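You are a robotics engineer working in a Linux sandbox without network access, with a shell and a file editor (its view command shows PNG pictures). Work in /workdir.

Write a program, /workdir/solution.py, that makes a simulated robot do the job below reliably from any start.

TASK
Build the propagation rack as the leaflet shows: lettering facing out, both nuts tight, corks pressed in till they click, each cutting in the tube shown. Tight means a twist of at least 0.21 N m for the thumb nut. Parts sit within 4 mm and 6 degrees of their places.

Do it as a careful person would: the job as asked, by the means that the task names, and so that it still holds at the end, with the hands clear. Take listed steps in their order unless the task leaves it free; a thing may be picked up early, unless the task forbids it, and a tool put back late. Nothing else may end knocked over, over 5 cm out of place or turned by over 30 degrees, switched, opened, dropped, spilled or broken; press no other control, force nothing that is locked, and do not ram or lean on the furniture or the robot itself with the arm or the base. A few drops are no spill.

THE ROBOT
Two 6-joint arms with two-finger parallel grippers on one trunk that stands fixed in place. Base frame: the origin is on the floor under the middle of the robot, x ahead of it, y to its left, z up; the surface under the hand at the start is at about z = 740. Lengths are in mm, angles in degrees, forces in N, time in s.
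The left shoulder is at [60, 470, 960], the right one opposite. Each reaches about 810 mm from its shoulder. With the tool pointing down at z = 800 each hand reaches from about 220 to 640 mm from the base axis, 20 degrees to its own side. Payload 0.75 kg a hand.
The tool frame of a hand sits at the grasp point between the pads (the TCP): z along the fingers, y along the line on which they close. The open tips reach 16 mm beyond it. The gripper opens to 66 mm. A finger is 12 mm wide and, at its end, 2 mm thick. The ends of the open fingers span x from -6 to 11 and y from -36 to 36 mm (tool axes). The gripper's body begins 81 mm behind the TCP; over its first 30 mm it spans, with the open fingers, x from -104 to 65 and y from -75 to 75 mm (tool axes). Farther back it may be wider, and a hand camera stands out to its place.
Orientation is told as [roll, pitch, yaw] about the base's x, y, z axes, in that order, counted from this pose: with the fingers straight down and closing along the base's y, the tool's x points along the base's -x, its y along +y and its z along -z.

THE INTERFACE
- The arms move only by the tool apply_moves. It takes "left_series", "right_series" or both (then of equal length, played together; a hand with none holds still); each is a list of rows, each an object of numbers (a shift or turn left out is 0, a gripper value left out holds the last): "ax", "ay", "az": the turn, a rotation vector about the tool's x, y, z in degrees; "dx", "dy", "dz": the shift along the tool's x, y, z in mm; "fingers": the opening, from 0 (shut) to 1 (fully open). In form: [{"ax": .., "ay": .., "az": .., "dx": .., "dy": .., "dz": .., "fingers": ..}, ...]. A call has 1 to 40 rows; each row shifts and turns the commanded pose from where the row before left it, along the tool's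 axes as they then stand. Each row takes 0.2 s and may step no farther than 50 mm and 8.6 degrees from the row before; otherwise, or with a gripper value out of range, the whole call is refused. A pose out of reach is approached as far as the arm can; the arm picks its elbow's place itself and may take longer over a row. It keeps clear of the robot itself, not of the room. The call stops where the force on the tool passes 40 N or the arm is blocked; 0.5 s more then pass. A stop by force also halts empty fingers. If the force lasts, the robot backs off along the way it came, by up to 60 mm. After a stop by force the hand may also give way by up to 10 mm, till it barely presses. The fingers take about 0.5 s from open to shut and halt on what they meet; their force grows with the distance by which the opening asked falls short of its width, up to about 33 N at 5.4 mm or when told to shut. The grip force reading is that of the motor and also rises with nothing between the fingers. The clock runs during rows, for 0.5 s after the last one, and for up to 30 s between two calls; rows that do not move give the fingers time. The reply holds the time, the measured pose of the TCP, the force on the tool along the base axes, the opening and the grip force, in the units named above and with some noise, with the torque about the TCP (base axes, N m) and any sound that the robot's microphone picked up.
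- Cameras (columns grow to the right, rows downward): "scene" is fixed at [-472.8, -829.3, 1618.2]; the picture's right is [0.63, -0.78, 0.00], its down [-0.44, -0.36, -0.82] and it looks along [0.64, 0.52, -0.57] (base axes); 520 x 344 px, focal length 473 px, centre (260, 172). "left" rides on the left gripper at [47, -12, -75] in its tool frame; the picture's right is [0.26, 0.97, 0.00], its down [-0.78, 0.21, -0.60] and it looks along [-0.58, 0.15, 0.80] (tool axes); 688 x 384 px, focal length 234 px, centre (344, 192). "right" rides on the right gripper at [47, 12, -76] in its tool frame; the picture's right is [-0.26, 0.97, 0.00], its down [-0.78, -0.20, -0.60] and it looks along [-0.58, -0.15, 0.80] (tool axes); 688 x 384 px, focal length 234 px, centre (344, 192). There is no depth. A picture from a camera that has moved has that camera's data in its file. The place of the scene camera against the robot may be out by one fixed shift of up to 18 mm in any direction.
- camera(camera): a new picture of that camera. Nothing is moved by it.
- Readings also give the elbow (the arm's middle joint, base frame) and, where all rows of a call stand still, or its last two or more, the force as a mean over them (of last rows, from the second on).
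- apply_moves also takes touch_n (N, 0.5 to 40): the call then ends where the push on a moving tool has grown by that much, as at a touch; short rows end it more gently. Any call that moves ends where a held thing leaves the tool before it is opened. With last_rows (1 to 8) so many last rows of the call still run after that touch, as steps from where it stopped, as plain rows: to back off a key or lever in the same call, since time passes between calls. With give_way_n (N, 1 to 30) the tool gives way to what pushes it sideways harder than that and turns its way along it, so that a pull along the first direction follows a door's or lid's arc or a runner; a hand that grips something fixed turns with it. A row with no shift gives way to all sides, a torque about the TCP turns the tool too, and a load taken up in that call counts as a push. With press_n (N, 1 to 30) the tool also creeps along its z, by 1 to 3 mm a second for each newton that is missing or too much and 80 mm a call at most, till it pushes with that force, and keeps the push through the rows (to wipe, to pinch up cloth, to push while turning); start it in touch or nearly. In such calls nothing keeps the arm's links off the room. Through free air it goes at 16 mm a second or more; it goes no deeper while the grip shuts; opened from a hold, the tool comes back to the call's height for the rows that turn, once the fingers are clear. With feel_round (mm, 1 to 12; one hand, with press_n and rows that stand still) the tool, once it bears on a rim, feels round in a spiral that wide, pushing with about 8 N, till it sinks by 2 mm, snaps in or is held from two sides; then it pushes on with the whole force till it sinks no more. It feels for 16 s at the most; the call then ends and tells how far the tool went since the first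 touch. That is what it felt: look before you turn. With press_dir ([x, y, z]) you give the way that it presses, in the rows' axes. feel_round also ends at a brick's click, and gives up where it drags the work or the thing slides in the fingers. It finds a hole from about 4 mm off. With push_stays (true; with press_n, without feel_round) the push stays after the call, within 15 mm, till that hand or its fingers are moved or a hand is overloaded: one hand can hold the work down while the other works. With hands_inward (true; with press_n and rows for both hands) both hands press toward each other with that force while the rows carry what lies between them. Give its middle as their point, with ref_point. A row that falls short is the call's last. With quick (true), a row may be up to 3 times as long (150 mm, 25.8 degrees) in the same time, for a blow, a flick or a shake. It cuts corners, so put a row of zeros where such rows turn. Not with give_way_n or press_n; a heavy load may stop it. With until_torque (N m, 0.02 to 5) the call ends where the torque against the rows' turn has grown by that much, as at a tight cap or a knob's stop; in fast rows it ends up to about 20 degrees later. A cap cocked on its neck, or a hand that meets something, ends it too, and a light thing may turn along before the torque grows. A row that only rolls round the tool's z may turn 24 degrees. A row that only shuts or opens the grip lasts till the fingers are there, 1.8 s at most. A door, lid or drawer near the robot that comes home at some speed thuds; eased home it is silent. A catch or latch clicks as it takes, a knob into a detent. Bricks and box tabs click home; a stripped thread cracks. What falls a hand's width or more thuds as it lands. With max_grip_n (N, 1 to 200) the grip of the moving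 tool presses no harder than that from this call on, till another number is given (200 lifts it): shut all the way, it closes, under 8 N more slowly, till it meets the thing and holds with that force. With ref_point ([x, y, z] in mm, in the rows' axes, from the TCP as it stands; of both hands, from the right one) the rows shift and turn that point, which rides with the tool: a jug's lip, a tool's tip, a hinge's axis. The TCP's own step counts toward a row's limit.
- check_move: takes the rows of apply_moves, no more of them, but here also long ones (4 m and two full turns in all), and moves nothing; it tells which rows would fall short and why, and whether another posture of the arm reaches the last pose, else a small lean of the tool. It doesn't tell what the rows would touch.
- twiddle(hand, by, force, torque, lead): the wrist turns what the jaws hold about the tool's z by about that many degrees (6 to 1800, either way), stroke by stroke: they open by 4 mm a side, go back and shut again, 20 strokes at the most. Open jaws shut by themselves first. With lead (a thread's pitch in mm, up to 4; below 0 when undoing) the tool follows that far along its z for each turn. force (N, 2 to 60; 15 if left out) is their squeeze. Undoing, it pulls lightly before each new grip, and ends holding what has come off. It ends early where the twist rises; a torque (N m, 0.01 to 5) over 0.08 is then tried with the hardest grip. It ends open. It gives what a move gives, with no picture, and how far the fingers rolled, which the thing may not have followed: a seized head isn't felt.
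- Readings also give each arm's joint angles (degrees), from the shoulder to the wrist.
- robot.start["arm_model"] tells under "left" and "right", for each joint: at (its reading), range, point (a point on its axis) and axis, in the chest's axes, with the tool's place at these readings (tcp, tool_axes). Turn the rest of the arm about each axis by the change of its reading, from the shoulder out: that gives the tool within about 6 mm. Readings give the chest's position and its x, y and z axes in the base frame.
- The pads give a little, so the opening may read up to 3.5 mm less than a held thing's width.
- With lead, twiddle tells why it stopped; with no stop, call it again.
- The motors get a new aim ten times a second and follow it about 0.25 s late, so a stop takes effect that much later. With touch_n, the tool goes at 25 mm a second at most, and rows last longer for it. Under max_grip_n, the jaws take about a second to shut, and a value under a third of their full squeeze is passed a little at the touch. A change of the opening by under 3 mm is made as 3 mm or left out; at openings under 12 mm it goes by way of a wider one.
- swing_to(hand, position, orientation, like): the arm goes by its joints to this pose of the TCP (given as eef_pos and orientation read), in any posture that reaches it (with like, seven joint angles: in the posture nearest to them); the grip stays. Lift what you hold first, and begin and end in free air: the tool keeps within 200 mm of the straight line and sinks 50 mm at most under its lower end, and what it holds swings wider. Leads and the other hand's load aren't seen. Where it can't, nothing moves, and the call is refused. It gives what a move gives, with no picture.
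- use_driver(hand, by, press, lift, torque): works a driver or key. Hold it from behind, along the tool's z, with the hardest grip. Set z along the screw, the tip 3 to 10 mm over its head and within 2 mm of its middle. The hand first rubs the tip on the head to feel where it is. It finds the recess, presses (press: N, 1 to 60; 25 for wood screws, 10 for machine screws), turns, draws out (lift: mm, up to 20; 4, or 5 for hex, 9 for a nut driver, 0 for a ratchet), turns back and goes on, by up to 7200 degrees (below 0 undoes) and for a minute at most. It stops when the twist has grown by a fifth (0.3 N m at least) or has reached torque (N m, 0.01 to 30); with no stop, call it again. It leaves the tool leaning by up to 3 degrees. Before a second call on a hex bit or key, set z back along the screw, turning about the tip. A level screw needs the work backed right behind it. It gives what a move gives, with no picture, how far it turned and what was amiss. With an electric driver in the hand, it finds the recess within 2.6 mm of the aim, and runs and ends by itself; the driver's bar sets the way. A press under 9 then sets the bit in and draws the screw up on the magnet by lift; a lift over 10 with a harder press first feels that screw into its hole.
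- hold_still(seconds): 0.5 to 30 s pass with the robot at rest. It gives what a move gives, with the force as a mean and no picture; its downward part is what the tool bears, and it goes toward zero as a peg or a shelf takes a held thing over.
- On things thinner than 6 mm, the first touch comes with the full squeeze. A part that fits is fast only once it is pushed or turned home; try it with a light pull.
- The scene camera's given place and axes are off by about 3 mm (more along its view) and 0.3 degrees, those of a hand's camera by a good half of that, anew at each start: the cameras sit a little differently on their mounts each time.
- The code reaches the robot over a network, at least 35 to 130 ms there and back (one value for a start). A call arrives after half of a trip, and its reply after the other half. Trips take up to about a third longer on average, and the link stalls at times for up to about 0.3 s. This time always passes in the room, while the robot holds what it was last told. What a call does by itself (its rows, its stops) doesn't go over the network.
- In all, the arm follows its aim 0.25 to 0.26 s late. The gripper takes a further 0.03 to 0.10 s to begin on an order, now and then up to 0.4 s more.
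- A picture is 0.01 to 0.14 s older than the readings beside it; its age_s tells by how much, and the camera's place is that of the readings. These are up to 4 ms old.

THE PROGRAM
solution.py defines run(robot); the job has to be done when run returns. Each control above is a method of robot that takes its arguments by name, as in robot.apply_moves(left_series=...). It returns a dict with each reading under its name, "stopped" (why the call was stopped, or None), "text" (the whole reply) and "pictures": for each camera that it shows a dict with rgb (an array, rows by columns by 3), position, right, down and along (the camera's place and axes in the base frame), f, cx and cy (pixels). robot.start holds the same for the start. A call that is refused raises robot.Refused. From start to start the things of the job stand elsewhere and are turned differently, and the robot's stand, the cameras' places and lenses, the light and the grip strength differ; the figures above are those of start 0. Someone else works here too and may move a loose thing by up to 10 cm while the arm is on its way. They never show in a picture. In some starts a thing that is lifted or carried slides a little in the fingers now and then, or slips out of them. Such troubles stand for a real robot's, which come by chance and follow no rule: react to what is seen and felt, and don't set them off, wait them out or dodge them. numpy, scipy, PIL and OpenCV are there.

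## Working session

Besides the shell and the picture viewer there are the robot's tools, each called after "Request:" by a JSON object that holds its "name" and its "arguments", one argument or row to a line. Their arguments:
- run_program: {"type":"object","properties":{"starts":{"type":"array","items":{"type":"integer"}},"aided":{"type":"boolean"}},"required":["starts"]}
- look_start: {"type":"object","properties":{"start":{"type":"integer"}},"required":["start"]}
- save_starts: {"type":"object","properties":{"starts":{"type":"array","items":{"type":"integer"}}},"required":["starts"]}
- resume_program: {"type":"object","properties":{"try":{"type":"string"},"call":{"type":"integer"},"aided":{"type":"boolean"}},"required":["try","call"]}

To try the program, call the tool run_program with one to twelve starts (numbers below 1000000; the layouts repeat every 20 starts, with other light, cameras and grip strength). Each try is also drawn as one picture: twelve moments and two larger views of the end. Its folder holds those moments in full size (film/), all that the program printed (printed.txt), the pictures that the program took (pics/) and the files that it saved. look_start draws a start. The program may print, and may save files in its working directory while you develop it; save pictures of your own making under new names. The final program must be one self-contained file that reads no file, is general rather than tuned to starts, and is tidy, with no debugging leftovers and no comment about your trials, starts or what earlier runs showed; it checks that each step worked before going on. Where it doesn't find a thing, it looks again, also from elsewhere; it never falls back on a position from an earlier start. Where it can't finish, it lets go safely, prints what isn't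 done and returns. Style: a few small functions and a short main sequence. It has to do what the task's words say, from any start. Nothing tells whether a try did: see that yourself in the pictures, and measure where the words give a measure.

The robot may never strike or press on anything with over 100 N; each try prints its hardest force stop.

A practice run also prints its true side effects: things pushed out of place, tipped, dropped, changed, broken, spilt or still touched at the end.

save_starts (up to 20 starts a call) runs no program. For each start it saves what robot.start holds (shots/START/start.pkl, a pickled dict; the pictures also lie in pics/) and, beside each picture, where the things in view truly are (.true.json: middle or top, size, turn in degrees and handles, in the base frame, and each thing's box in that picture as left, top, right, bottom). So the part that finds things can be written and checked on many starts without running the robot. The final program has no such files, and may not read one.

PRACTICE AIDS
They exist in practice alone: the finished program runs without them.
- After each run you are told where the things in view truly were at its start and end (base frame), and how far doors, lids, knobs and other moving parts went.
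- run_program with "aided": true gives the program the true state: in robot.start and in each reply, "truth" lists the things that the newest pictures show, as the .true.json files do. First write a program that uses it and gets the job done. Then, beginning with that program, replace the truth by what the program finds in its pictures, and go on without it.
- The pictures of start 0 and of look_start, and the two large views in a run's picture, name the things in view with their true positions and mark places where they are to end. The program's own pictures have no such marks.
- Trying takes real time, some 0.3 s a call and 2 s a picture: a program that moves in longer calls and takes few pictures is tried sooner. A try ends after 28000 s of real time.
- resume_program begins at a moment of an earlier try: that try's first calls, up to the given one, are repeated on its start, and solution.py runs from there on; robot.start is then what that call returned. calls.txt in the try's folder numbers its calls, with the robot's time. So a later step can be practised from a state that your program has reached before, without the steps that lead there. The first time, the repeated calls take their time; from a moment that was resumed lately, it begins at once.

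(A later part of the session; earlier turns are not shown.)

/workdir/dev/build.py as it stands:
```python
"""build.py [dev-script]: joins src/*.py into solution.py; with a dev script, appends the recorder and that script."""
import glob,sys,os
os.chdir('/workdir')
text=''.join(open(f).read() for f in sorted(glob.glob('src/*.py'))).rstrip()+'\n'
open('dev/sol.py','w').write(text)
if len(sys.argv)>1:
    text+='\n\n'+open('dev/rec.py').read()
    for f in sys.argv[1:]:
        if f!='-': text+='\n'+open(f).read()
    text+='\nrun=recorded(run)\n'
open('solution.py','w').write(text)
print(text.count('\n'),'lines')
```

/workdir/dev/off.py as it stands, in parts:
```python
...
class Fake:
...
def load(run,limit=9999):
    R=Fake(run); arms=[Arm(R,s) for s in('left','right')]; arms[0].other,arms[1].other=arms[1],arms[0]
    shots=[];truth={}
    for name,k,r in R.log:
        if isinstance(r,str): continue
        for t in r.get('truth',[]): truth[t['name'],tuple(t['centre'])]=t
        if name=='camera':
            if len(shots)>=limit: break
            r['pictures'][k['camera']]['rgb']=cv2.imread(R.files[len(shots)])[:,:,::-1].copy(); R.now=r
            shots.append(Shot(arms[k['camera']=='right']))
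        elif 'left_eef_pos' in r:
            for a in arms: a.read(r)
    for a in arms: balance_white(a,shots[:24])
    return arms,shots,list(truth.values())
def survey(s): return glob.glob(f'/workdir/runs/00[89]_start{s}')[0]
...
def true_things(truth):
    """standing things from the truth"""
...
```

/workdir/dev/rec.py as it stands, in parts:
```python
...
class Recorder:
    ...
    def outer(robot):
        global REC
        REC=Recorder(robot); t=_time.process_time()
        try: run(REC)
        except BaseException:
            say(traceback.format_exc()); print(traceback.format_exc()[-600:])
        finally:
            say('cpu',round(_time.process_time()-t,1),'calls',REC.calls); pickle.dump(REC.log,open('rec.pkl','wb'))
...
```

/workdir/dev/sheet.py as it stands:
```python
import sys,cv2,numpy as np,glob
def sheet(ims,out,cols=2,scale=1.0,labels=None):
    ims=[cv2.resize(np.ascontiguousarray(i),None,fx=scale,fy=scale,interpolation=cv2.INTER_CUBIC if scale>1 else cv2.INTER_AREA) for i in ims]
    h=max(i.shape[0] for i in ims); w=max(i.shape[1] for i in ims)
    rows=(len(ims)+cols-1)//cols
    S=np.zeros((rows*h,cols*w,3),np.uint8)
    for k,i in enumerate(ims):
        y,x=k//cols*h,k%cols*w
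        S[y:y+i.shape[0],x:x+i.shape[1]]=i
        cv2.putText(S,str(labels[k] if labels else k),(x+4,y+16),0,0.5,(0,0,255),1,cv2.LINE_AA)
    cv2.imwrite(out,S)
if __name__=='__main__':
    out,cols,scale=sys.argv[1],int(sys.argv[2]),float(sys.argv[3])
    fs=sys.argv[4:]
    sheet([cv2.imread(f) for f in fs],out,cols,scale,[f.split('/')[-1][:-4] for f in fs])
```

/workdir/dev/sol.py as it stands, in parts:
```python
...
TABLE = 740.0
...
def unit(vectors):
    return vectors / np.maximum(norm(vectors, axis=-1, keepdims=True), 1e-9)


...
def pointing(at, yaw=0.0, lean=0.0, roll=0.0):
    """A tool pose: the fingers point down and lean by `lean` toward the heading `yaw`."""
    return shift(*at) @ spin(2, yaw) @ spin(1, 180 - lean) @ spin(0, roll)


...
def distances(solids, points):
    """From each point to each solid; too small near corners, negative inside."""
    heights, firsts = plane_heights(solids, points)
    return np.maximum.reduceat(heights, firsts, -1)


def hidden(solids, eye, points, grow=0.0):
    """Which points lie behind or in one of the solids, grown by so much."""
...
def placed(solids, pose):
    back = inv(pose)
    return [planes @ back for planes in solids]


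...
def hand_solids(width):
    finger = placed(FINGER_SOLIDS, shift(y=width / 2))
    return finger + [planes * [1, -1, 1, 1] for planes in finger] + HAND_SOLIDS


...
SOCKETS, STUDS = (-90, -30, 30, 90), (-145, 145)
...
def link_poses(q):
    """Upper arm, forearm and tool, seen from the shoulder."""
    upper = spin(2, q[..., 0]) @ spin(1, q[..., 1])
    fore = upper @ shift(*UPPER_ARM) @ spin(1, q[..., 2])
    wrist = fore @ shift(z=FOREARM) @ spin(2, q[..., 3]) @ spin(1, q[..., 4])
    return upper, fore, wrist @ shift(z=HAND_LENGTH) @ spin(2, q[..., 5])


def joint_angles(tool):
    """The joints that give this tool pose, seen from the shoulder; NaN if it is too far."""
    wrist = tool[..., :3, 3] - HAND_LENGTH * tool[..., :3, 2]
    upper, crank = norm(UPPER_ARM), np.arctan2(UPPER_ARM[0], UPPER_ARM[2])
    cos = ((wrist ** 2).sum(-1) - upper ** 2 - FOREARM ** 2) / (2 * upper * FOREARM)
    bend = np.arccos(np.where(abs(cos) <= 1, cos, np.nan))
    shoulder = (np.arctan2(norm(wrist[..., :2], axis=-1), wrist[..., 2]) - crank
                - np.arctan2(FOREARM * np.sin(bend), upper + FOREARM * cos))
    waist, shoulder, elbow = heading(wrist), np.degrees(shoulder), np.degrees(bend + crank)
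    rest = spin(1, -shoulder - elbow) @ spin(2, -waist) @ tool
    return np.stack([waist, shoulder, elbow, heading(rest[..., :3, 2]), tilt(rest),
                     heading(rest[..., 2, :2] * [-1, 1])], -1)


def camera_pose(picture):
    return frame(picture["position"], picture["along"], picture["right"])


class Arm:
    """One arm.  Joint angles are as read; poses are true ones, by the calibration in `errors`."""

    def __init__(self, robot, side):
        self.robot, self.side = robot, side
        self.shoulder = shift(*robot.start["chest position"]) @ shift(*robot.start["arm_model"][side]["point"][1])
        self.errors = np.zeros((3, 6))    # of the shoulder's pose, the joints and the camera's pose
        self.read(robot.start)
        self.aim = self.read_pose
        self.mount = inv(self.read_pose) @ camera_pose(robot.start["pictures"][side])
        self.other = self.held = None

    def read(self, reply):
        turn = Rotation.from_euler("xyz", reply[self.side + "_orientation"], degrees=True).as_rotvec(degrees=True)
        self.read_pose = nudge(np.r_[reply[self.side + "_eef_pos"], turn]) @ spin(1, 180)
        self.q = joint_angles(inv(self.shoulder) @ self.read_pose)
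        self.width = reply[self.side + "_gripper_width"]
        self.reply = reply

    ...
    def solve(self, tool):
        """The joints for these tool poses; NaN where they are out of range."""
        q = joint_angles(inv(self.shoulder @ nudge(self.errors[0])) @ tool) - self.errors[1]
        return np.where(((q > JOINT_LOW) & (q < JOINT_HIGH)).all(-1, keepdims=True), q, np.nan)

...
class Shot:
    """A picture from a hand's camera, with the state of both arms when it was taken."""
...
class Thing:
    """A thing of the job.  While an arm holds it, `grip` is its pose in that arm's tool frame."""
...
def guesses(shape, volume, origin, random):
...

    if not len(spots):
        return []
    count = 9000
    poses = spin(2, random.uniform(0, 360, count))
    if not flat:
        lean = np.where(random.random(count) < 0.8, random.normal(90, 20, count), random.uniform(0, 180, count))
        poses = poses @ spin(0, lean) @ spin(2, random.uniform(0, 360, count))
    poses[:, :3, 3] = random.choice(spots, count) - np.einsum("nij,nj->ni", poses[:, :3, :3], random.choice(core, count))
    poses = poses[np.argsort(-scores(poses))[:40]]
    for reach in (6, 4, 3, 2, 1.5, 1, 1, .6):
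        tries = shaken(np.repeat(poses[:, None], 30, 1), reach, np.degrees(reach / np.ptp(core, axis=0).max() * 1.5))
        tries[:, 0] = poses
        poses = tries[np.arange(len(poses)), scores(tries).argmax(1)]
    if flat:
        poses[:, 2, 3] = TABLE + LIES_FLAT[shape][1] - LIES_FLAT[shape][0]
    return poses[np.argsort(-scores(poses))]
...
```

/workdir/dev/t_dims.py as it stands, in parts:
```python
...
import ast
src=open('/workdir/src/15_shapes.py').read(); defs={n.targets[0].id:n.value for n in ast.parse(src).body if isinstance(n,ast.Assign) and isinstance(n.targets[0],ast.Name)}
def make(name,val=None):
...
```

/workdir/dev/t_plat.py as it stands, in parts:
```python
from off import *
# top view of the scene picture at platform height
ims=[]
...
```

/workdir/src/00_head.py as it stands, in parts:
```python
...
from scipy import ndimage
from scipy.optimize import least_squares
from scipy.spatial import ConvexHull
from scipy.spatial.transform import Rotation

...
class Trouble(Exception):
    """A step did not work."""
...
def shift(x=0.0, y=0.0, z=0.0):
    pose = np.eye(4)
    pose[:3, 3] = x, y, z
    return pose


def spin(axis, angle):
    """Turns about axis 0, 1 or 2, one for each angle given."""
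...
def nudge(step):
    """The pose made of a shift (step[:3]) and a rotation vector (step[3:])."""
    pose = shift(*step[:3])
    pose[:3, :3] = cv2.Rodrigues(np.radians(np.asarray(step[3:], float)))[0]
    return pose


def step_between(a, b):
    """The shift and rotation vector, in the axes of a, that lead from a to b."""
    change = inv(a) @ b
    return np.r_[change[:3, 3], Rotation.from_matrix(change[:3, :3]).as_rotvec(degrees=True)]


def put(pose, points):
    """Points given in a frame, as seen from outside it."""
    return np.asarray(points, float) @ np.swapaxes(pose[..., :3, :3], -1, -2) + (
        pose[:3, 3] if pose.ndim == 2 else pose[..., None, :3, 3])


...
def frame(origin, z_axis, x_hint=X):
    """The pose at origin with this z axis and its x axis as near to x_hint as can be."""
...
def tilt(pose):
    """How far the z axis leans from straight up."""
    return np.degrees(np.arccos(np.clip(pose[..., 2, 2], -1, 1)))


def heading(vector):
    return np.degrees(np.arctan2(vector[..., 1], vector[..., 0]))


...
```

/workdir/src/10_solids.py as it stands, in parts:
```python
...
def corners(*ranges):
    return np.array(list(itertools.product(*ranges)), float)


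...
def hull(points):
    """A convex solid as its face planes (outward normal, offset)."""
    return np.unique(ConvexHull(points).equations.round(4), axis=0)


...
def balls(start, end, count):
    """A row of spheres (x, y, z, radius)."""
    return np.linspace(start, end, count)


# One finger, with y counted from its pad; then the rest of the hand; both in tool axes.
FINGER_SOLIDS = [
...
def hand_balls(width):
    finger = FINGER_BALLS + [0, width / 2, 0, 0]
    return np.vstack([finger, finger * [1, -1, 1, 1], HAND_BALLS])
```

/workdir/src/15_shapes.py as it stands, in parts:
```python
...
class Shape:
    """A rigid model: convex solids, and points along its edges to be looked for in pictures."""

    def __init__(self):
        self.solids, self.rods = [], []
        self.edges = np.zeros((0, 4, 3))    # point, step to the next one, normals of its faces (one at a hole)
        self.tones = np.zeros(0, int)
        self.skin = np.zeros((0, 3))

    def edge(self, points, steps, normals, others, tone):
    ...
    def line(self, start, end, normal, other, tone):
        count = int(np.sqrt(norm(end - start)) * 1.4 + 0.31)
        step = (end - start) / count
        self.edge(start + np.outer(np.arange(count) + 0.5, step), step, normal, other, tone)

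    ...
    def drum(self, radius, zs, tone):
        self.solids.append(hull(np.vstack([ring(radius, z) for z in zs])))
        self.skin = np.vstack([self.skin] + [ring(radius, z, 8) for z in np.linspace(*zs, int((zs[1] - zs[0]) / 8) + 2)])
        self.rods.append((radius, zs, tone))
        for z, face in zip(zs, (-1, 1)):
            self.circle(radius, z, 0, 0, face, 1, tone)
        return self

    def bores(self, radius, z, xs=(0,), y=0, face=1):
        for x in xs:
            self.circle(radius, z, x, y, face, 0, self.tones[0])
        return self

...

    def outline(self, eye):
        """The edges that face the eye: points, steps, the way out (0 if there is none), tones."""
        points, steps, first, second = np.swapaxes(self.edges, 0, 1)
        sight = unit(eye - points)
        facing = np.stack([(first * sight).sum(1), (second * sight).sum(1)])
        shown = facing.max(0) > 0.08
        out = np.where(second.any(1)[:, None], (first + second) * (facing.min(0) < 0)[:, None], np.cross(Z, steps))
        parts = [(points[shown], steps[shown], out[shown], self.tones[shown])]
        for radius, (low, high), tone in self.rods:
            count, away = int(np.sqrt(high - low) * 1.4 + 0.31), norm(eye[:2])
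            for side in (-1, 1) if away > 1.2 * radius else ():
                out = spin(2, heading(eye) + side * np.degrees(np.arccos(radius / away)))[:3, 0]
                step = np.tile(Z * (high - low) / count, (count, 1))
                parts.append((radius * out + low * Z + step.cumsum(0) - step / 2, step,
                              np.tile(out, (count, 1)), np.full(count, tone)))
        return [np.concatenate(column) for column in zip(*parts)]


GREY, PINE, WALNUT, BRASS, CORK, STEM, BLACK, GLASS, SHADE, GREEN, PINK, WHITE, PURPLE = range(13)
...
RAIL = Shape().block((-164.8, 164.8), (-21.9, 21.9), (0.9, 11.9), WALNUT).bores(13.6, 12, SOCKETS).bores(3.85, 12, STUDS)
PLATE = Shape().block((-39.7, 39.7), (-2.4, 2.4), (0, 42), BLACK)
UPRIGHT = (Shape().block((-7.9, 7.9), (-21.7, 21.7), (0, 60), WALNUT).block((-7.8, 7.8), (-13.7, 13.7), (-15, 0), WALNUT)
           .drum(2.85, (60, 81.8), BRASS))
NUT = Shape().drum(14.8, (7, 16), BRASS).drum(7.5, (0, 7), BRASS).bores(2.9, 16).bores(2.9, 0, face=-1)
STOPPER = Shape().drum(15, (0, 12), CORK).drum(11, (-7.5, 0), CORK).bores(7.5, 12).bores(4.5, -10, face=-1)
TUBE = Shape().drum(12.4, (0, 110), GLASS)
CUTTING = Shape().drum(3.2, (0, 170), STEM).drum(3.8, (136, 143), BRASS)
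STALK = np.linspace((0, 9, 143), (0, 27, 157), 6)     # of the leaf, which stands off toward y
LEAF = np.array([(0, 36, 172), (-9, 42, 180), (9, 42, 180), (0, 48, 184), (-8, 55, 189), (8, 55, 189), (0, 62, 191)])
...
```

View /workdir/v/a.png

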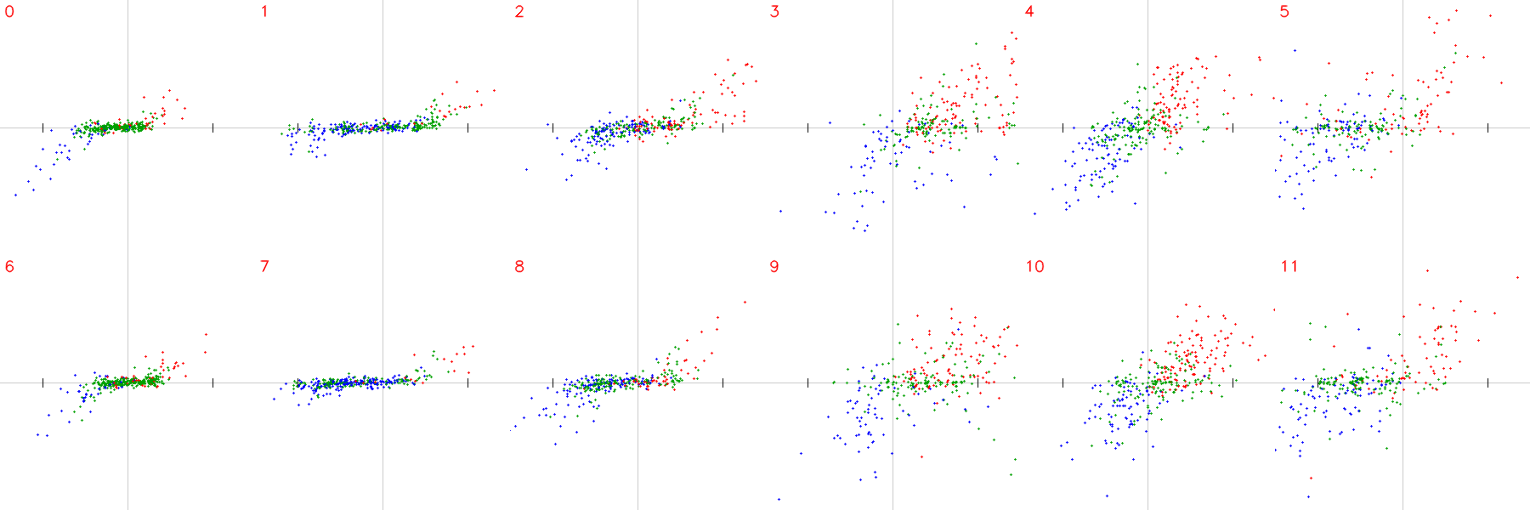

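```bash
cd /workdir && python3 - <<'E'
import re
p='src/15_shapes.py'; s=open(p).read()
s=s.replace('''    def bores(self''','''    def lump(self, points):
        """A solid without edges to look for."""
        self.solids.append(hull(points))
        self.skin = np.vstack([self.skin, points])
        return self

    def bores(self''')
s=s.replace('''CUTTING = Shape().drum(3.2, (0, 170), STEM).drum(3.8, (136, 143), BRASS)
''','''CUTTING = (Shape().drum(3.2, (0, 170), STEM).drum(3.8, (136, 143), BRASS)
           .lump(np.vstack([corners((-2, 2), (3, 6), (140,)), corners((-2, 2), (28, 32), (160,)), [(0, 16, 152)]]))
           .lump(np.array([(0, 28, 158), (-15, 34, 169), (15, 34, 169), (-22, 45, 179), (22, 45, 179), (0, 48, 186),
                           (-14, 62, 189), (14, 62, 189), (0, 52, 178), (0, 76, 196)])))
''')
s=s.rstrip()+'''
LEAFLET = Shape().lump(corners((-225, 225), (0, 330), (-4, 1)))     # x along its foot, z out of its face
PLATFORM = Shape().lump(corners((-260, 186), (-620, 620), (600, 838)))


'''
open(p,'w').write(s)
E
cat > src/20_arm.py <<'E'
# ---------------------------------------------------------------- the arms

UPPER_ARM, FOREARM, HAND_LENGTH = np.array([59.55, 0, 300]), 300.0, 199.7
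JOINT_LOW = np.array([-170, -95, 24, -168, 10, -170])     # the elbow and the wrist stay bent
JOINT_HIGH = np.array([170, 66, 165, 168, 122, 170])
TRAIL = np.array([.22, .45, .38, .1, .1, .15])            # how far friction keeps each joint behind its aim
UPPER_BALLS = np.vstack([balls((0, 0, 0, 70), (0, 0, 300, 42), 6), [[60, 0, 300, 42]]])
FORE_BALLS = balls((0, 0, 60, 34), (0, 0, 270, 38), 6)
OPENING = 66.0


def link_poses(q):
    """Upper arm, forearm and tool, seen from the shoulder."""
    upper = spin(2, q[..., 0]) @ spin(1, q[..., 1])
    fore = upper @ shift(*UPPER_ARM) @ spin(1, q[..., 2])
    wrist = fore @ shift(z=FOREARM) @ spin(2, q[..., 3]) @ spin(1, q[..., 4])
    return upper, fore, wrist @ shift(z=HAND_LENGTH) @ spin(2, q[..., 5])


def joint_angles(tool):
    """The joints that give this tool pose, seen from the shoulder; NaN if it is too far."""
    wrist = tool[..., :3, 3] - HAND_LENGTH * tool[..., :3, 2]
    upper, crank = norm(UPPER_ARM), np.arctan2(UPPER_ARM[0], UPPER_ARM[2])
    cos = ((wrist ** 2).sum(-1) - upper ** 2 - FOREARM ** 2) / (2 * upper * FOREARM)
    bend = np.arccos(np.where(abs(cos) <= 1, cos, np.nan))
    shoulder = (np.arctan2(norm(wrist[..., :2], axis=-1), wrist[..., 2]) - crank
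                - np.arctan2(FOREARM * np.sin(bend), upper + FOREARM * cos))
    waist, shoulder, elbow = heading(wrist), np.degrees(shoulder), np.degrees(bend + crank)
    rest = spin(1, -shoulder - elbow) @ spin(2, -waist) @ tool
    return np.stack([waist, shoulder, elbow, heading(rest[..., :3, 2]), tilt(rest),
                     heading(rest[..., 2, :2] * [-1, 1])], -1)


def camera_pose(picture):
    return frame(picture["position"], picture["along"], picture["right"])


class Arm:
    """One arm.  Joint angles are as read; poses are true ones, by the calibration in `errors`."""

    def __init__(self, robot, side):
        self.robot, self.side = robot, side
        self.shoulder = shift(*robot.start["chest position"]) @ shift(*robot.start["arm_model"][side]["point"][1])
        self.errors = np.zeros((3, 6))    # of the shoulder's pose, the joints and the camera's pose
        self.read(robot.start)
        self.aim, self.sure_of_aim = self.read_pose, False
        self.mount = inv(self.read_pose) @ camera_pose(robot.start["pictures"][side])
        self.other = self.held = None

    def read(self, reply):
        turn = Rotation.from_euler("xyz", reply[self.side + "_orientation"], degrees=True).as_rotvec(degrees=True)
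        self.read_pose = nudge(np.r_[reply[self.side + "_eef_pos"], turn]) @ spin(1, 180)
        self.q = joint_angles(inv(self.shoulder) @ self.read_pose)
        self.width = reply[self.side + "_gripper_width"]
        self.reply = reply

    def links(self, q):
        return [self.shoulder @ nudge(self.errors[0]) @ link for link in link_poses(q + self.errors[1])]

    def tool(self, q=None):
        return self.links(self.q if q is None else q)[2]

    def camera(self, q):
        return self.tool(q) @ self.mount @ nudge(self.errors[2])

    def solve(self, tool, slack=0):
        """The joints for these tool poses; NaN where they are out of range."""
        q = joint_angles(inv(self.shoulder @ nudge(self.errors[0])) @ tool) - self.errors[1]
        return np.where(((q > JOINT_LOW - slack) & (q < JOINT_HIGH + slack)).all(-1, keepdims=True), q, np.nan)

    def body(self, q, width=None, load=True):
        """The spheres that stand for the arm and what it holds."""
        upper, fore, tool = self.links(q)
        parts = [(upper, UPPER_BALLS), (fore, FORE_BALLS), (tool, hand_balls(self.width if width is None else width))]
        if self.held and load:
            parts.append((tool @ self.held.grip, self.held.shape.balls()))
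        return np.concatenate([carried(pose, spheres) for pose, spheres in parts], -2)

    def aimed(self):
        return joint_angles(inv(self.shoulder) @ self.aim)

    def rows_along(self, path):
        rows = []
        for goal in self.shoulder @ link_poses(np.array(path))[2]:
            rows.append(dict(zip(("dx", "dy", "dz", "ax", "ay", "az"), step_between(self.aim, goal).tolist())))
            self.aim = goal
        return rows

    def send(self, rows, **options):
        for first in range(0, len(rows), 40):
            self.read(self.robot.apply_moves(**{self.side + "_series": rows[first:first + 40]}, **options))
            if self.reply["stopped"] or "press_n" in options:
                self.aim, self.sure_of_aim = self.read_pose, False
            if self.reply["stopped"]:
                break
        return self.reply["stopped"]

    def take_bearings(self):
        """Some calls move the aim by themselves; this sets it to where the hand is."""
        if not self.sure_of_aim:
            self.aim, self.sure_of_aim = self.read_pose, True
            angles = Rotation.from_matrix((self.aim @ spin(1, 180))[:3, :3]).as_euler("xyz", degrees=True)
            self.read(self.robot.swing_to(hand=self.side, position=self.aim[:3, 3].tolist(), orientation=angles.tolist()))

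    def travel(self, *goals, pace=1.0):
        """Goes straight by the joints from goal to goal, starting and ending gently."""
        self.take_bearings()
        rows = []
        for goal in goals:
            start = self.aimed()
            for count in itertools.count(2):
                share = np.linspace(0, 1, count + 1)
                path = start + np.outer((share + (1 - np.cos(np.pi * share)) / 2) / 2, goal - start)
                poses = link_poses(path)[2]
                steps = inv(poses[:-1]) @ poses[1:]
                turns = Rotation.from_matrix(steps[:, :3, :3]).magnitude()
                if norm(steps[:, :3, 3], axis=1).max() < 48 * pace and np.degrees(turns.max()) < 8.3 * pace:
                    break
            rows += self.rows_along(path[1:] + TRAIL * np.tanh(goal - start)) + [{}]
        return self.send(rows + [{}])

    def glide(self, goal, stride=8.0, **options):
        """Moves the tool along a straight line."""
        start = self.tool()
        step = step_between(start, goal)
        count = int(max(norm(step[:3]) / stride, norm(step[3:]) / 4)) + 1
        path = self.solve(np.array([start @ nudge(step * share) for share in np.linspace(0, 1, count + 1)]), 4)
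        if np.isnan(path).any():
            raise Trouble("the %s arm cannot reach there" % self.side)
        return self.send(self.rows_along(path[1:] + TRAIL * np.tanh((path[-1] - path[0]) / 0.3)) + [{}], **options)

    def settle(self, goal, point=(0, 0, 0), within=1.0, tries=8):
        """Works against the joints' friction till this point of the tool is where the goal has it."""
        target = self.solve(goal, 4)
        for _ in range(tries):
            if np.isnan(target).any() or norm((put(self.tool(), point) - put(goal, point)) * [1, 1, .6]) < within:
                break
            miss, lag = target - self.q, self.aimed() - self.q
            lag *= np.where(lag * miss > 0, 0.8, np.exp(-abs(miss) / 0.1))
            self.send(self.rows_along([target + lag + TRAIL * [.5, .6, .5, 0, 0, 0] * np.tanh(miss / 0.15)]) + [{}])

    def open_to(self, width):
        self.send([{"fingers": min(width / OPENING, 1.0)}, {}])

    def shut(self, force):
        self.send([{"fingers": 0.0}, {}, {}], max_grip_n=force)


E
python3 - <<'E'
p='/workdir/src/10_solids.py'; s=open(p).read()
s=s.replace('''# One finger, with''','''def carried(poses, spheres):
    centres = put(poses, spheres[:, :3])
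    return np.concatenate([centres, np.broadcast_to(spheres[:, 3:], centres.shape[:-1] + (1,))], -1)


def ball_gaps(some, others):
    """The least gap from each set of spheres to the other spheres."""
    apart = cdist(some[..., :3].reshape(-1, 3), others[:, :3]) - others[:, 3]
    return (apart.min(1).reshape(some.shape[:-1]) - some[..., 3]).min(-1)


# One finger, with''')
open(p,'w').write(s)
p='/workdir/src/00_head.py'; s=open(p).read()
s=s.replace("from scipy.optimize import least_squares\n","").replace("from scipy.spatial.transform","from scipy.spatial.distance import cdist\nfrom scipy.spatial.transform")
open(p,'w').write(s)
p='/workdir/src/15_shapes.py'; s=open(p).read()
s=s.replace('''    def outline(self''','''    def balls(self):
        return np.c_[self.skin, np.zeros(len(self.skin))]

    def outline(self''')
open(p,'w').write(s)
E
python3 dev/build.py; cd dev; python3 - <<'E'
from off import *
for n in 'BASE RAIL PLATE UPRIGHT NUT STOPPER TUBE CUTTING'.split(): print(n,len(getattr(sol,n).skin),[len(x) for x in getattr(sol,n).solids])
print(len(hand_balls(10)))
for s in (4,8,13):
    R=Fake(survey(s)); T={}
    for n,k,r in R.log:
        if not isinstance(r,str):
            for t in r.get('truth',[]): T[t['name'],tuple(t['centre'])]=t
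    for t in T.values():
        if t['tilt']>4: print(s,{k:v for k,v in t.items() if k not in('box','boxes')})
E
```

```text
835 lines
BASE 1200 [6]
RAIL 290 [6]
PLATE 80 [6]
UPRIGHT 173 [6, 6, 14]
NUT 40 [14, 14]
STOPPER 40 [14, 14]
TUBE 120 [14]
CUTTING 219 [14, 14, 9, 14]
77
4 {'name': 'rack upright', 'centre': [628.0, 415.0, 757.0], 'size': [16.0, 44.0, 97.0], 'yaw': 161.0, 'tilt': 79, 'foot_top_z': [740.0, 775.0]}
4 {'name': 'pink cutting', 'centre': [535.0, -267.0, 750.0], 'size': [43.0, 78.0, 196.0], 'yaw': 173.0, 'tilt': 82, 'foot_top_z': [705.0, 794.0]}
4 {'name': 'purple cutting', 'centre': [603.0, -310.0, 766.0], 'size': [43.0, 78.0, 196.0], 'yaw': 36.0, 'tilt': 95, 'foot_top_z': [720.0, 811.0]}
8 {'name': 'pink cutting', 'centre': [425.0, -269.0, 742.0], 'size': [43.0, 78.0, 196.0], 'yaw': 100.0, 'tilt': 78, 'foot_top_z': [681.0, 803.0]}
8 {'name': 'white cutting', 'centre': [463.0, -540.0, 759.0], 'size': [43.0, 78.0, 196.0], 'yaw': 156.0, 'tilt': 90, 'foot_top_z': [723.0, 796.0]}
8 {'name': 'purple cutting', 'centre': [490.0, -403.0, 763.0], 'size': [43.0, 78.0, 196.0], 'yaw': -73.0, 'tilt': 86, 'foot_top_z': [722.0, 805.0]}
13 {'name': 'rack upright', 'centre': [530.0, 276.0, 748.0], 'size': [16.0, 44.0, 97.0], 'yaw': -14.0, 'tilt': 90, 'foot_top_z': [740.0, 756.0]}
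13 {'name': 'white cutting', 'centre': [434.0, -545.0, 759.0], 'size': [43.0, 78.0, 196.0], 'yaw': 120.0, 'tilt': 90, 'foot_top_z': [723.0, 796.0]}
```

```bash
cd /workdir && cat > src/45_world.py <<'E'
# ---------------------------------------------------------------- moving clear of things

RANDOM = np.random.default_rng(0)


class World:
    """The arms and all that is known of the things on the table."""

    def __init__(self, robot):
        self.robot = robot
        self.arms = left, right = Arm(robot, "left"), Arm(robot, "right")
        left.other, right.other = right, left
        self.things = [Thing("platform", PLATFORM, shift())]

    def add(self, name, shape, pose=None):
        self.things.append(Thing(name, shape, pose))
        return self.things[-1]

    def but(self, *left_out):
        """The things whose places are known, but for these."""
        return [thing for thing in self.things if thing not in left_out and (thing.arm or thing.pose is not None)]


def gaps(spheres, things):
    """The least gap from each set of spheres to the table and to those of the things that no hand holds."""
    centres, radii = spheres[..., :3].reshape(-1, 3), spheres[..., 3].ravel()
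    gap = np.minimum(centres[:, 2] - TABLE - radii, 30)
    for thing in things:
        if not thing.arm:
            skin, local = thing.shape.skin, put(inv(thing.pose), centres)
            near = np.maximum(skin.min(0) - local, local - skin.max(0)).max(1) - radii < gap
            gap[near] = np.minimum(gap[near], distances(thing.shape.solids, local[near]).min(1) - radii[near])
    return gap.reshape(spheres.shape[:-1]).min(-1)


def room_for(arm, q, things):
    """How much room the arm and its load have in these postures; the other arm is given a wider berth."""
    body = arm.body(q)
    return np.minimum(gaps(body, things), ball_gaps(body, arm.other.body(arm.other.q)))


def strain(q):
    """Grows where an arm is stretched out or near a joint's end; infinite where it cannot go."""
    near = np.minimum(q - JOINT_LOW, JOINT_HIGH - q) / [10, 8, 14, 15, 14, 15]
    return np.nan_to_num(np.exp(-near).sum(-1) + np.abs(q[..., 3]) / 300, nan=np.inf)


def route(arm, goal, things):
    """Postures that lead to the goal with room to spare."""
    ends = np.array([arm.q, goal])
    tools, end_room = arm.tool(ends), room_for(arm, ends, things)

    def clear(a, b):
        path = np.linspace(a, b, int(abs(b - a) @ [.7, .7, .5, .25, .25, .15]) + 3)
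        poses = arm.tool(path)
        if arm.held and arm.held.shape is TUBE and tilt(poses @ arm.held.grip).max() > 25:
            return False
        away = cdist(poses[:, :3, 3], tools[:, :3, 3])
        return (room_for(arm, path, things) > np.minimum((end_room - 1 + growth * away).min(1), margin)).all()

    def near(end):
        ways = RANDOM.normal([-20, 0, 100], [50, 50, 70], (30, 3)) * RANDOM.uniform(0.3, 1.3, (30, 1))
        vias = arm.solve(np.array([shift(*way) @ tools[end] @ shift(z=-RANDOM.uniform(0, 60)) for way in ways]))
        return [ends[end]] + [via for via in vias[np.isfinite(vias[:, 0])][:14] if clear(ends[end], via)]

    for margin, growth in ((24, .2), (14, .08), (6, 0), (6, 0)):
        if clear(*ends):
            return [goal]
        paths = [np.array([ends[0], a, b, goal]) for a, b in itertools.product(near(0), near(1))]
        for path in sorted(paths, key=lambda path: norm(np.diff(path, axis=0), axis=1).sum())[:90]:
            if clear(path[1], path[2]):
                return [q for before, q in zip(path, path[1:]) if (q != before).any()]
    raise Trouble("the %s arm finds no clear way" % arm.side)


def go(world, arm, goal):
    if np.isnan(goal).any():
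        raise Trouble("the %s arm cannot reach there" % arm.side)
    if arm.travel(*route(arm, goal, world.but()), pace=0.6 if arm.held else 0.9):
        raise Trouble("the %s arm met something on its way" % arm.side)


def park(world, arm):
    goal = arm.solve(pointing((290, np.sign(arm.shoulder[1, 3]) * 400, 1070)))
    if abs(goal - arm.q).max() > 3:
        go(world, arm, goal)


def view(world, arm, points, unlike=(), distance=185):
    """Takes a picture of these points, from another direction than the pictures `unlike`."""
    middle, count = points.mean(0), 2500
    tools = (shift(*middle) @ spin(2, RANDOM.uniform(0, 360, count)) @ spin(1, RANDOM.uniform(90, 180, count))
             @ spin(2, RANDOM.uniform(0, 360, count)))
    eye_offset = inv(arm.tool()) @ arm.camera(arm.q)
    far = RANDOM.uniform(0.9, 1.5, count) * distance
    tools[:, :3, 3] -= np.einsum("nij,nj->ni", tools[:, :3, :3], eye_offset[:3, 3] + np.outer(far, [-.33, 0, .94]))
    q = arm.solve(tools)
    eyes = put(tools, eye_offset[None, :3, 3])[:, 0]
    cost = strain(q) + norm(np.nan_to_num(q - arm.q), axis=1) / 250 + far / distance
    for shot in unlike:
        cost += 2.5 * np.maximum(unit(eyes - middle) @ unit(shot.eye - middle) - 0.3, 0) ** 2
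    best = np.argsort(cost)[:min(150, np.isfinite(cost).sum())]
    best = best[room_for(arm, q[best], world.but()) > 24] if len(best) else best
    if not len(best):
        return None
    blockers = placed(hand_solids(arm.other.width), arm.other.tool()) + [
        solid for thing in world.but() if not thing.arm and thing.shape is not TUBE
        and distances(thing.shape.solids, put(inv(thing.pose), points)).min() > 1 for solid in placed(thing.shape.solids, thing.pose)]
    go(world, arm, q[min(best[:40], key=lambda i: cost[i] + 4 * hidden(blockers, eyes[i], points).mean())])
    return Shot(arm)


E
cat > src/60_plan.py <<'E'
# ---------------------------------------------------------------- choosing grips

class Grips:
    """The ways to hold a shape: the tool's pose in its frame, the width between the pads, and a cost."""

    def __init__(self, shape, turns, force):
        self.shape, self.turns, self.force = shape, spin(2, np.array(turns)), force
        self.poses, self.widths, self.costs = np.zeros((0, 4, 4)), np.zeros(0), np.zeros(0)

    def add(self, at, width, cost, depths, leans=range(-90, 91, 15), sides=(0, 180), lean_cost=0.5):
        """Grips on the point `at`: the pads close along y of that frame, the fingers lean from its -z."""
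        for side, lean, depth in itertools.product(sides, leans, depths):
            pose = at @ spin(2, side) @ spin(1, 180 - lean) @ shift(-2, 0, -depth)
            spheres = carried(inv(shift()) @ pose, hand_balls(width + 4))
            if (distances(self.shape.solids, spheres[:, :3]).min(1) > spheres[:, 3] - 0.5).all():
                self.poses, self.widths = np.concatenate([self.poses, [pose]]), np.r_[self.widths, width]
                self.costs = np.r_[self.costs, cost + lean_cost * (lean / 45) ** 2 + 0.12 * (depth - depths[0])]
        return self


ROUND, ALL_ROUND = range(0, 360, 15), range(-180, 180, 15)
GRIPS = {grips.shape: grips for grips in (
    Grips(PLATE, [0], 200).add(shift(0, 0, 32), 5, 0, [7]).add(shift(-27, 0, 31), 5, .5, [7]).add(shift(27, 0, 31), 5, .5, [7])
    .add(shift(-25, 0, 21) @ spin(0, 90), 42, 2, [11, 14], ALL_ROUND, lean_cost=0)
    .add(shift(25, 0, 21) @ spin(0, 90), 42, 2, [11, 14], ALL_ROUND, lean_cost=0),
    Grips(UPRIGHT, [0, 180], 200).add(shift(z=48), 44, 0, [6, 11], range(-120, 121, 15), [0])
    .add(shift(z=48), 16, .2, [6], sides=[90]).add(shift(z=14), 44, 1, [6, 11], ALL_ROUND, [0], 0)
    .add(shift(z=12), 16, 1, [6], ALL_ROUND, [90], 0),
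    Grips(RAIL, [0, 180], 200).add(shift(z=7), 44, 0, [11, 12.5, 14], range(-60, 61, 10), [0], 1),
    Grips(NUT, ROUND, 200).add(shift(z=11.5), 30, 0, [9, 11, 13], range(-90, 91, 10), [0], 2),
    Grips(STOPPER, ROUND, 20).add(shift(z=6), 30, 0, [9, 12], sides=[0], lean_cost=1)
    .add(shift(z=-5), 22, 2, [13], range(105, 256, 15), [0], 0),
    Grips(TUBE, ROUND, 20).add(shift(z=98), 25, 0, [5], sides=[0]).add(shift(z=55), 25, 1, [5], range(-120, 121, 15), [0], 0),
    Grips(CUTTING, [0], 5).add(shift(z=158), 6.4, 0, [8, 13], range(-105, 106, 15), ROUND, 0.3)
    .add(shift(z=105), 6.4, 1, [8, 13], range(-135, 136, 15), ROUND, 0))}
BACK_OFF, LIFT, SLACK = 50, 50, 14     # before a grip and after it; how much wider than the thing the fingers open


def rate(arm, tools, widths, lift, things):
    """What it costs to come to these tool poses with open fingers and to rise from them."""
    ways = np.array([tools, shift(z=5) @ tools, tools @ shift(z=-18), tools @ shift(z=-BACK_OFF),
                     shift(z=lift / 2) @ tools, shift(z=lift) @ tools])
    q = arm.solve(ways)
    cost = strain(q).max(0) + (tilt(tools @ spin(0, 180)) / 90) ** 2 * 0.5
    for width in np.unique(widths):
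        some = np.isfinite(cost) & (widths == width)
        for way, (least, weight) in enumerate([(.5, 0), (1, 4), (2, 3), (7, 2), (2, 2), (6, 2)]):
            if some.any():
                gap = gaps(arm.body(q[way, some], min(width + SLACK, OPENING), load=False), things)
                cost[some] += np.where(gap > least, weight / np.maximum(gap, 1), np.inf)
                some &= np.isfinite(cost)
    return cost


def rate_grips(world, arm, thing, pose, lift):
    """For each grip on a thing at this pose: its cost, and the pose turned as suits that grip best."""
    grips = GRIPS[thing.shape]
    poses = pose @ grips.turns
    tools = (poses[:, None] @ grips.poses).reshape(-1, 4, 4)
    cost = rate(arm, tools, np.tile(grips.widths, len(poses)), lift, world.but(thing)).reshape(len(poses), -1)
    return cost.min(0), poses[cost.argmin(0)]


RESTS = {NUT: [shift(z=0)], STOPPER: [shift(z=10.3)], RAIL: [shift()],
         UPRIGHT: [shift(z=8) @ spin(1, 90) @ shift(z=-30), shift(z=15)]}     # how a thing may be put down on the table


def stopovers(shape, in_air, count):
    """Random poses that both arms may reach, in the air or on the table."""
    poses = spin(2, RANDOM.uniform(0, 360, count))
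    if not in_air:
        poses = poses @ RANDOM.choice(RESTS[shape], count)
        poses[:, :3, 3] += RANDOM.uniform([230, -200, TABLE], [460, 200, TABLE], (count, 3))
        return poses
    if shape is not TUBE:
        poses = poses @ spin(0, np.degrees(np.arccos(RANDOM.uniform(-1, 1, count)))) @ spin(2, RANDOM.uniform(0, 360, count))
    poses[:, :3, 3] = RANDOM.uniform([280, -90, 860], [430, 90, 980], (count, 3))
    return poses @ shift(*-shape.skin.mean(0))


class Hold:
    """A way for an arm to hold a thing."""

    def __init__(self, arm, tool, width, cost):
        self.arm, self.tool, self.width, self.cost = arm, tool, width, cost      # the tool's pose in the thing's frame


def holds_at(world, thing, pose, lift):
    """The best Hold for each arm and grip, or None, on a thing at this pose."""
    grips, holds = GRIPS[thing.shape], []
    for arm in world.arms:
        costs, poses = rate_grips(world, arm, thing, pose, lift)
        holds += [Hold(arm, inv(pose) @ turned @ tool, width, cost + own / 2) if np.isfinite(cost) else None
                  for cost, turned, tool, width, own in zip(costs, poses, grips.poses, grips.widths, grips.costs)]
    return holds


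def relay(world, thing, firsts, seconds):
    """The best stopover where the thing can change from one of the first holds to one of the second:
    its cost, the first hold, the thing's pose there and the second hold."""
    best, things, turns = (np.inf, None, None, None), world.but(thing), GRIPS[thing.shape].turns
    for giver, taker, in_air in itertools.product(world.arms, world.arms, (False, True)):
        sides = [[hold for hold in holds if hold and hold.arm is arm] for arm, holds in ((giver, firsts), (taker, seconds))]
        if not all(sides) or (giver is taker if in_air else thing.shape not in RESTS):
            continue
        poses, cost, picks = stopovers(thing.shape, in_air, 12000), 0, []
        for arm, holds in zip((giver, taker), sides):
            costs = np.array([hold.cost for hold in holds])
            chance = np.exp(costs.min() - costs)
            pick = RANDOM.choice(len(holds), len(poses), p=chance / chance.sum())
            tools = np.array([hold.tool for hold in holds])[pick]
            tools = RANDOM.choice(turns, len(poses)) @ tools if picks else tools
            cost = cost + costs[pick] + strain(arm.solve(poses @ tools))
            picks.append((pick, tools, np.array([hold.width for hold in holds])[pick]))
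        top = np.argsort(cost)[:min(400, np.isfinite(cost).sum())]
        if not len(top):
            continue
        room = gaps(carried(shift(z=0 if in_air else 10) @ poses[top], thing.shape.balls()), things)
        if not in_air:
            room = np.where(room > 9, gaps(carried(poses[top] + shift(z=40) - shift(), thing.shape.balls()), things), 0)
        cost = cost[top] + np.where(room > 20, 0, np.inf)
        for arm, (_, tools, widths) in zip((giver, taker), picks):
            cost += rate(arm, poses[top] @ tools[top], widths[top], 0 if in_air else LIFT, things)
        for i in np.argsort(cost)[:80]:
            if cost[i] < best[0]:
                first, second = [Hold(arm, tools[top[i]], widths[top[i]], 0) for arm, (_, tools, widths) in zip((giver, taker), picks)]
                total = cost[i] + (hands_apart(poses[top[i]], first, second) if in_air else 0)
                if total < best[0]:
                    best = total, first, poses[top[i]], second
    return best


def hands_apart(pose, *holds):
    """What it costs that two hands come so near to each other in a handover."""
    bodies = [hold.arm.body(hold.arm.solve(pose @ hold.tool @ np.array([shift(), shift(z=-20), shift(z=-BACK_OFF)])),
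                            min(hold.width + SLACK, OPENING), load=False) for hold in holds]
    gap = min(ball_gaps(bodies[0], bodies[1][0]).min(), ball_gaps(bodies[1], bodies[0][0]).min())
    return 25 / gap if gap > 9 else np.inf


def plan(world, thing, goal, lift):
    """How to get a thing to its goal: the first hold and, if it has to change, the stopover and second hold."""
    firsts, lasts = holds_at(world, thing, thing.pose, LIFT), holds_at(world, thing, goal, lift)
    cost, first = min(((a.cost + b.cost, a) for a, b in zip(firsts, lasts) if a and b), key=lambda way: way[0], default=(np.inf, None))
    direct = cost, first, None, None
    if cost < 6:
        return direct
    other = relay(world, thing, firsts, lasts)
    return direct if cost < other[0] + 1 else other


E
python3 dev/build.py; cat > dev/t_plan.py <<'E'
from off import *
def world_of(s):
    arms,shots,truth=load(survey(s),0) if 0 else (None,None,None)
    R=Fake(survey(s)); W=World(R); T={}
    for n,k,r in R.log:
        if not isinstance(r,str):
            for t in r.get('truth',[]): T[t['name'],tuple(t['centre'])]=t
    found=pickle.load(open(survey(s)+'/found.pkl','rb'))
    tt=true_things(T.values()); W.things+=[t for t in tt if t.name in('base','rail','plate','tube','ltray','rtray')]
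    for n,p in found:
        if p is not None and n in('upright','nut','cork','cutting'): W.add(n,dict(upright=UPRIGHT,nut=NUT,cork=STOPPER,cutting=CUTTING)[n],p)
    return W
if __name__=='__main__':
  print({[k for k,v in vars(sol).items() if v is s][0]:len(g.poses) for s,g in GRIPS.items()})
  for s in map(int,sys.argv[1:]):
    W=world_of(s); B=[t for t in W.things if t.name=='base'][0].pose; line=''; t0=time.process_time()
    for name,goals,lift in(('plate',[(0,-36,-10)],30),('upright',[(x,12,0) for x in STUDS],35),('rail',[(0,12,60)],38),('nut',[(x,12,72) for x in STUDS],28),
        ('tube',[(x,12,-13) for x in SOCKETS],100),('cork',[(x,12,97) for x in SOCKETS],28),('cutting',[(x,12,-11) for x in SOCKETS],135)):
        line+=' '+name[:3]
        for t,g in zip([t for t in W.things if t.name==name],goals):
            c,a,p,b=plan(W,t,B@shift(*g),lift)
            line+=' %s%s%s'%('*' if tilt(t.pose)>30 else '','X' if a is None else a.arm.side[0]+('' if b is None else ('_' if p[2,3]<770 else '^')+b.arm.side[0]),'%.0f'%c if a else '')
            t.pose=B@shift(*g)
    print(s,line,'%.0fs'%(time.process_time()-t0),flush=True)
E
export OMP_NUM_THREADS=1 OPENBLAS_NUM_THREADS=1; cd dev; (python3 t_plan.py 0 1 2 3 4 5 6 7 8 9 > /tmp/o1 2>&1 &  python3 t_plan.py 10 11 12 13 14 15 16 17 18 19 > /tmp/o2 2>&1; wait); cat /tmp/o1 /tmp/o2
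```

```text
1098 lines
{'PLATE': 270, 'UPRIGHT': 119, 'RAIL': 30, 'NUT': 57, 'STOPPER': 31, 'TUBE': 30, 'CUTTING': 1191}
0  pla l3 upr l1 l_r4 rai r2 nut l2 tub r2 r2 r2 r2 cor l2 l3 l4 r3 cut r2 r2 r1 r1 8s
1  pla l3 upr l1 l_r3 rai r2 nut l2 l_r4 tub r2 r2 r2 r2 cor l2 l3 cut r2 r1 r1 *X 8s
2  pla l3 upr l2 l_r3 rai r4 nut l3 l5 tub X r3 r2 r2 cor *l3 l3 l3 l4 cut X r3 r2 *r3 8s
3  pla l3 upr l1 rai r2 nut l2 l_r4 tub r2 r2 r2 r2 cor l2 l3 l3 l4 cut r3 r2 r1 r1 7s
4  pla l2 upr l1 *l^r8 rai l3 nut l2 l_r4 tub r5 r3 r2 r2 cor l2 l2 l3 l4 cut r5 r3 *r^l7 *r^l7 9s
5  pla l3 upr l1 l_r3 rai r2 nut l2 tub r2 r2 r2 r2 cor *l^r11 l3 l3 l5 cut r2 r2 r1 r1 8s
6  pla l2 upr l1 l_r3 rai r2 nut l2 l_r4 tub r2 r2 r2 r2 cor l2 l2 l3 l4 cut r2 r2 r1 *X 9s
7  pla l2 upr l1 l_r3 rai r2 nut l2 l_r4 tub r2 r2 r2 r2 cor l2 l2 l3 l4 cut r2 r2 r1 r1 10s
8  pla l2 upr l1 l_r3 rai r2 nut l2 tub r2 r2 r2 r2 cor l2 l2 l3 l4 cut r2 *r^l6 *r^l6 *X 8s
9  pla l3 upr l1 *l_r5 rai r3 nut l2 l_r4 tub r3 r2 r2 r2 cor l2 l3 l3 *l^r8 cut r3 r2 r1 *X 9s
{'PLATE': 270, 'UPRIGHT': 119, 'RAIL': 30, 'NUT': 57, 'STOPPER': 31, 'TUBE': 30, 'CUTTING': 1191}
10  pla l2 upr l_r2 l1 rai r2 nut l_r4 l2 tub r2 r2 r2 r2 cor l4 l3 l2 l2 cut r1 r2 r2 r2 10s
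11  pla X upr l_r3 l1 rai r3 nut l_r4 l2 tub r2 r2 r2 r3 cor l_r4 l4 l3 l3 cut r2 r2 r3 *r^l7 11s
12  pla l2 upr l1 l_r3 rai r3 nut l2 l_r4 tub r3 r2 r2 r2 cor l2 l2 l3 l4 cut r2 r3 r2 *X 9s
13  pla l3 upr l1 rai r2 nut l2 l_r4 tub r2 r2 r2 r2 cor l2 l3 l4 l_r4 cut r2 r2 r1 8s
14  pla l2 upr l1 l_r3 rai l3 nut l2 l_r4 tub r4 r3 r2 r3 cor *l5 l2 l3 l4 cut r4 r3 r2 r2 9s
15  pla l3 upr l1 *l^r6 rai r3 nut l2 l_r4 tub r3 r2 r2 r2 cor l2 l3 l4 l_r4 cut r3 r3 r2 r1 9s
16  pla r4 upr l2 l_r3 rai r2 nut l3 l_r4 tub r2 r2 r2 r2 cor l3 l4 l_r4 cut r2 r2 r1 r1 10s
17  pla l2 upr l1 *l^r6 rai l3 nut l2 l_r4 tub r5 r3 r3 r2 cor l2 l2 l3 l4 cut r6 r3 r2 *r3 9s
18  pla l2 upr l1 rai r2 nut l2 l_r4 tub r2 r2 r2 r2 cor l2 l2 l3 l4 cut r3 r2 r1 r1 8s
19  pla r3 upr l2 *l^r7 rai r2 nut l3 l_r4 tub r2 r2 r2 r2 cor l3 l5 l_r4 r4 cut r1 r1 r1 r1 10s
```

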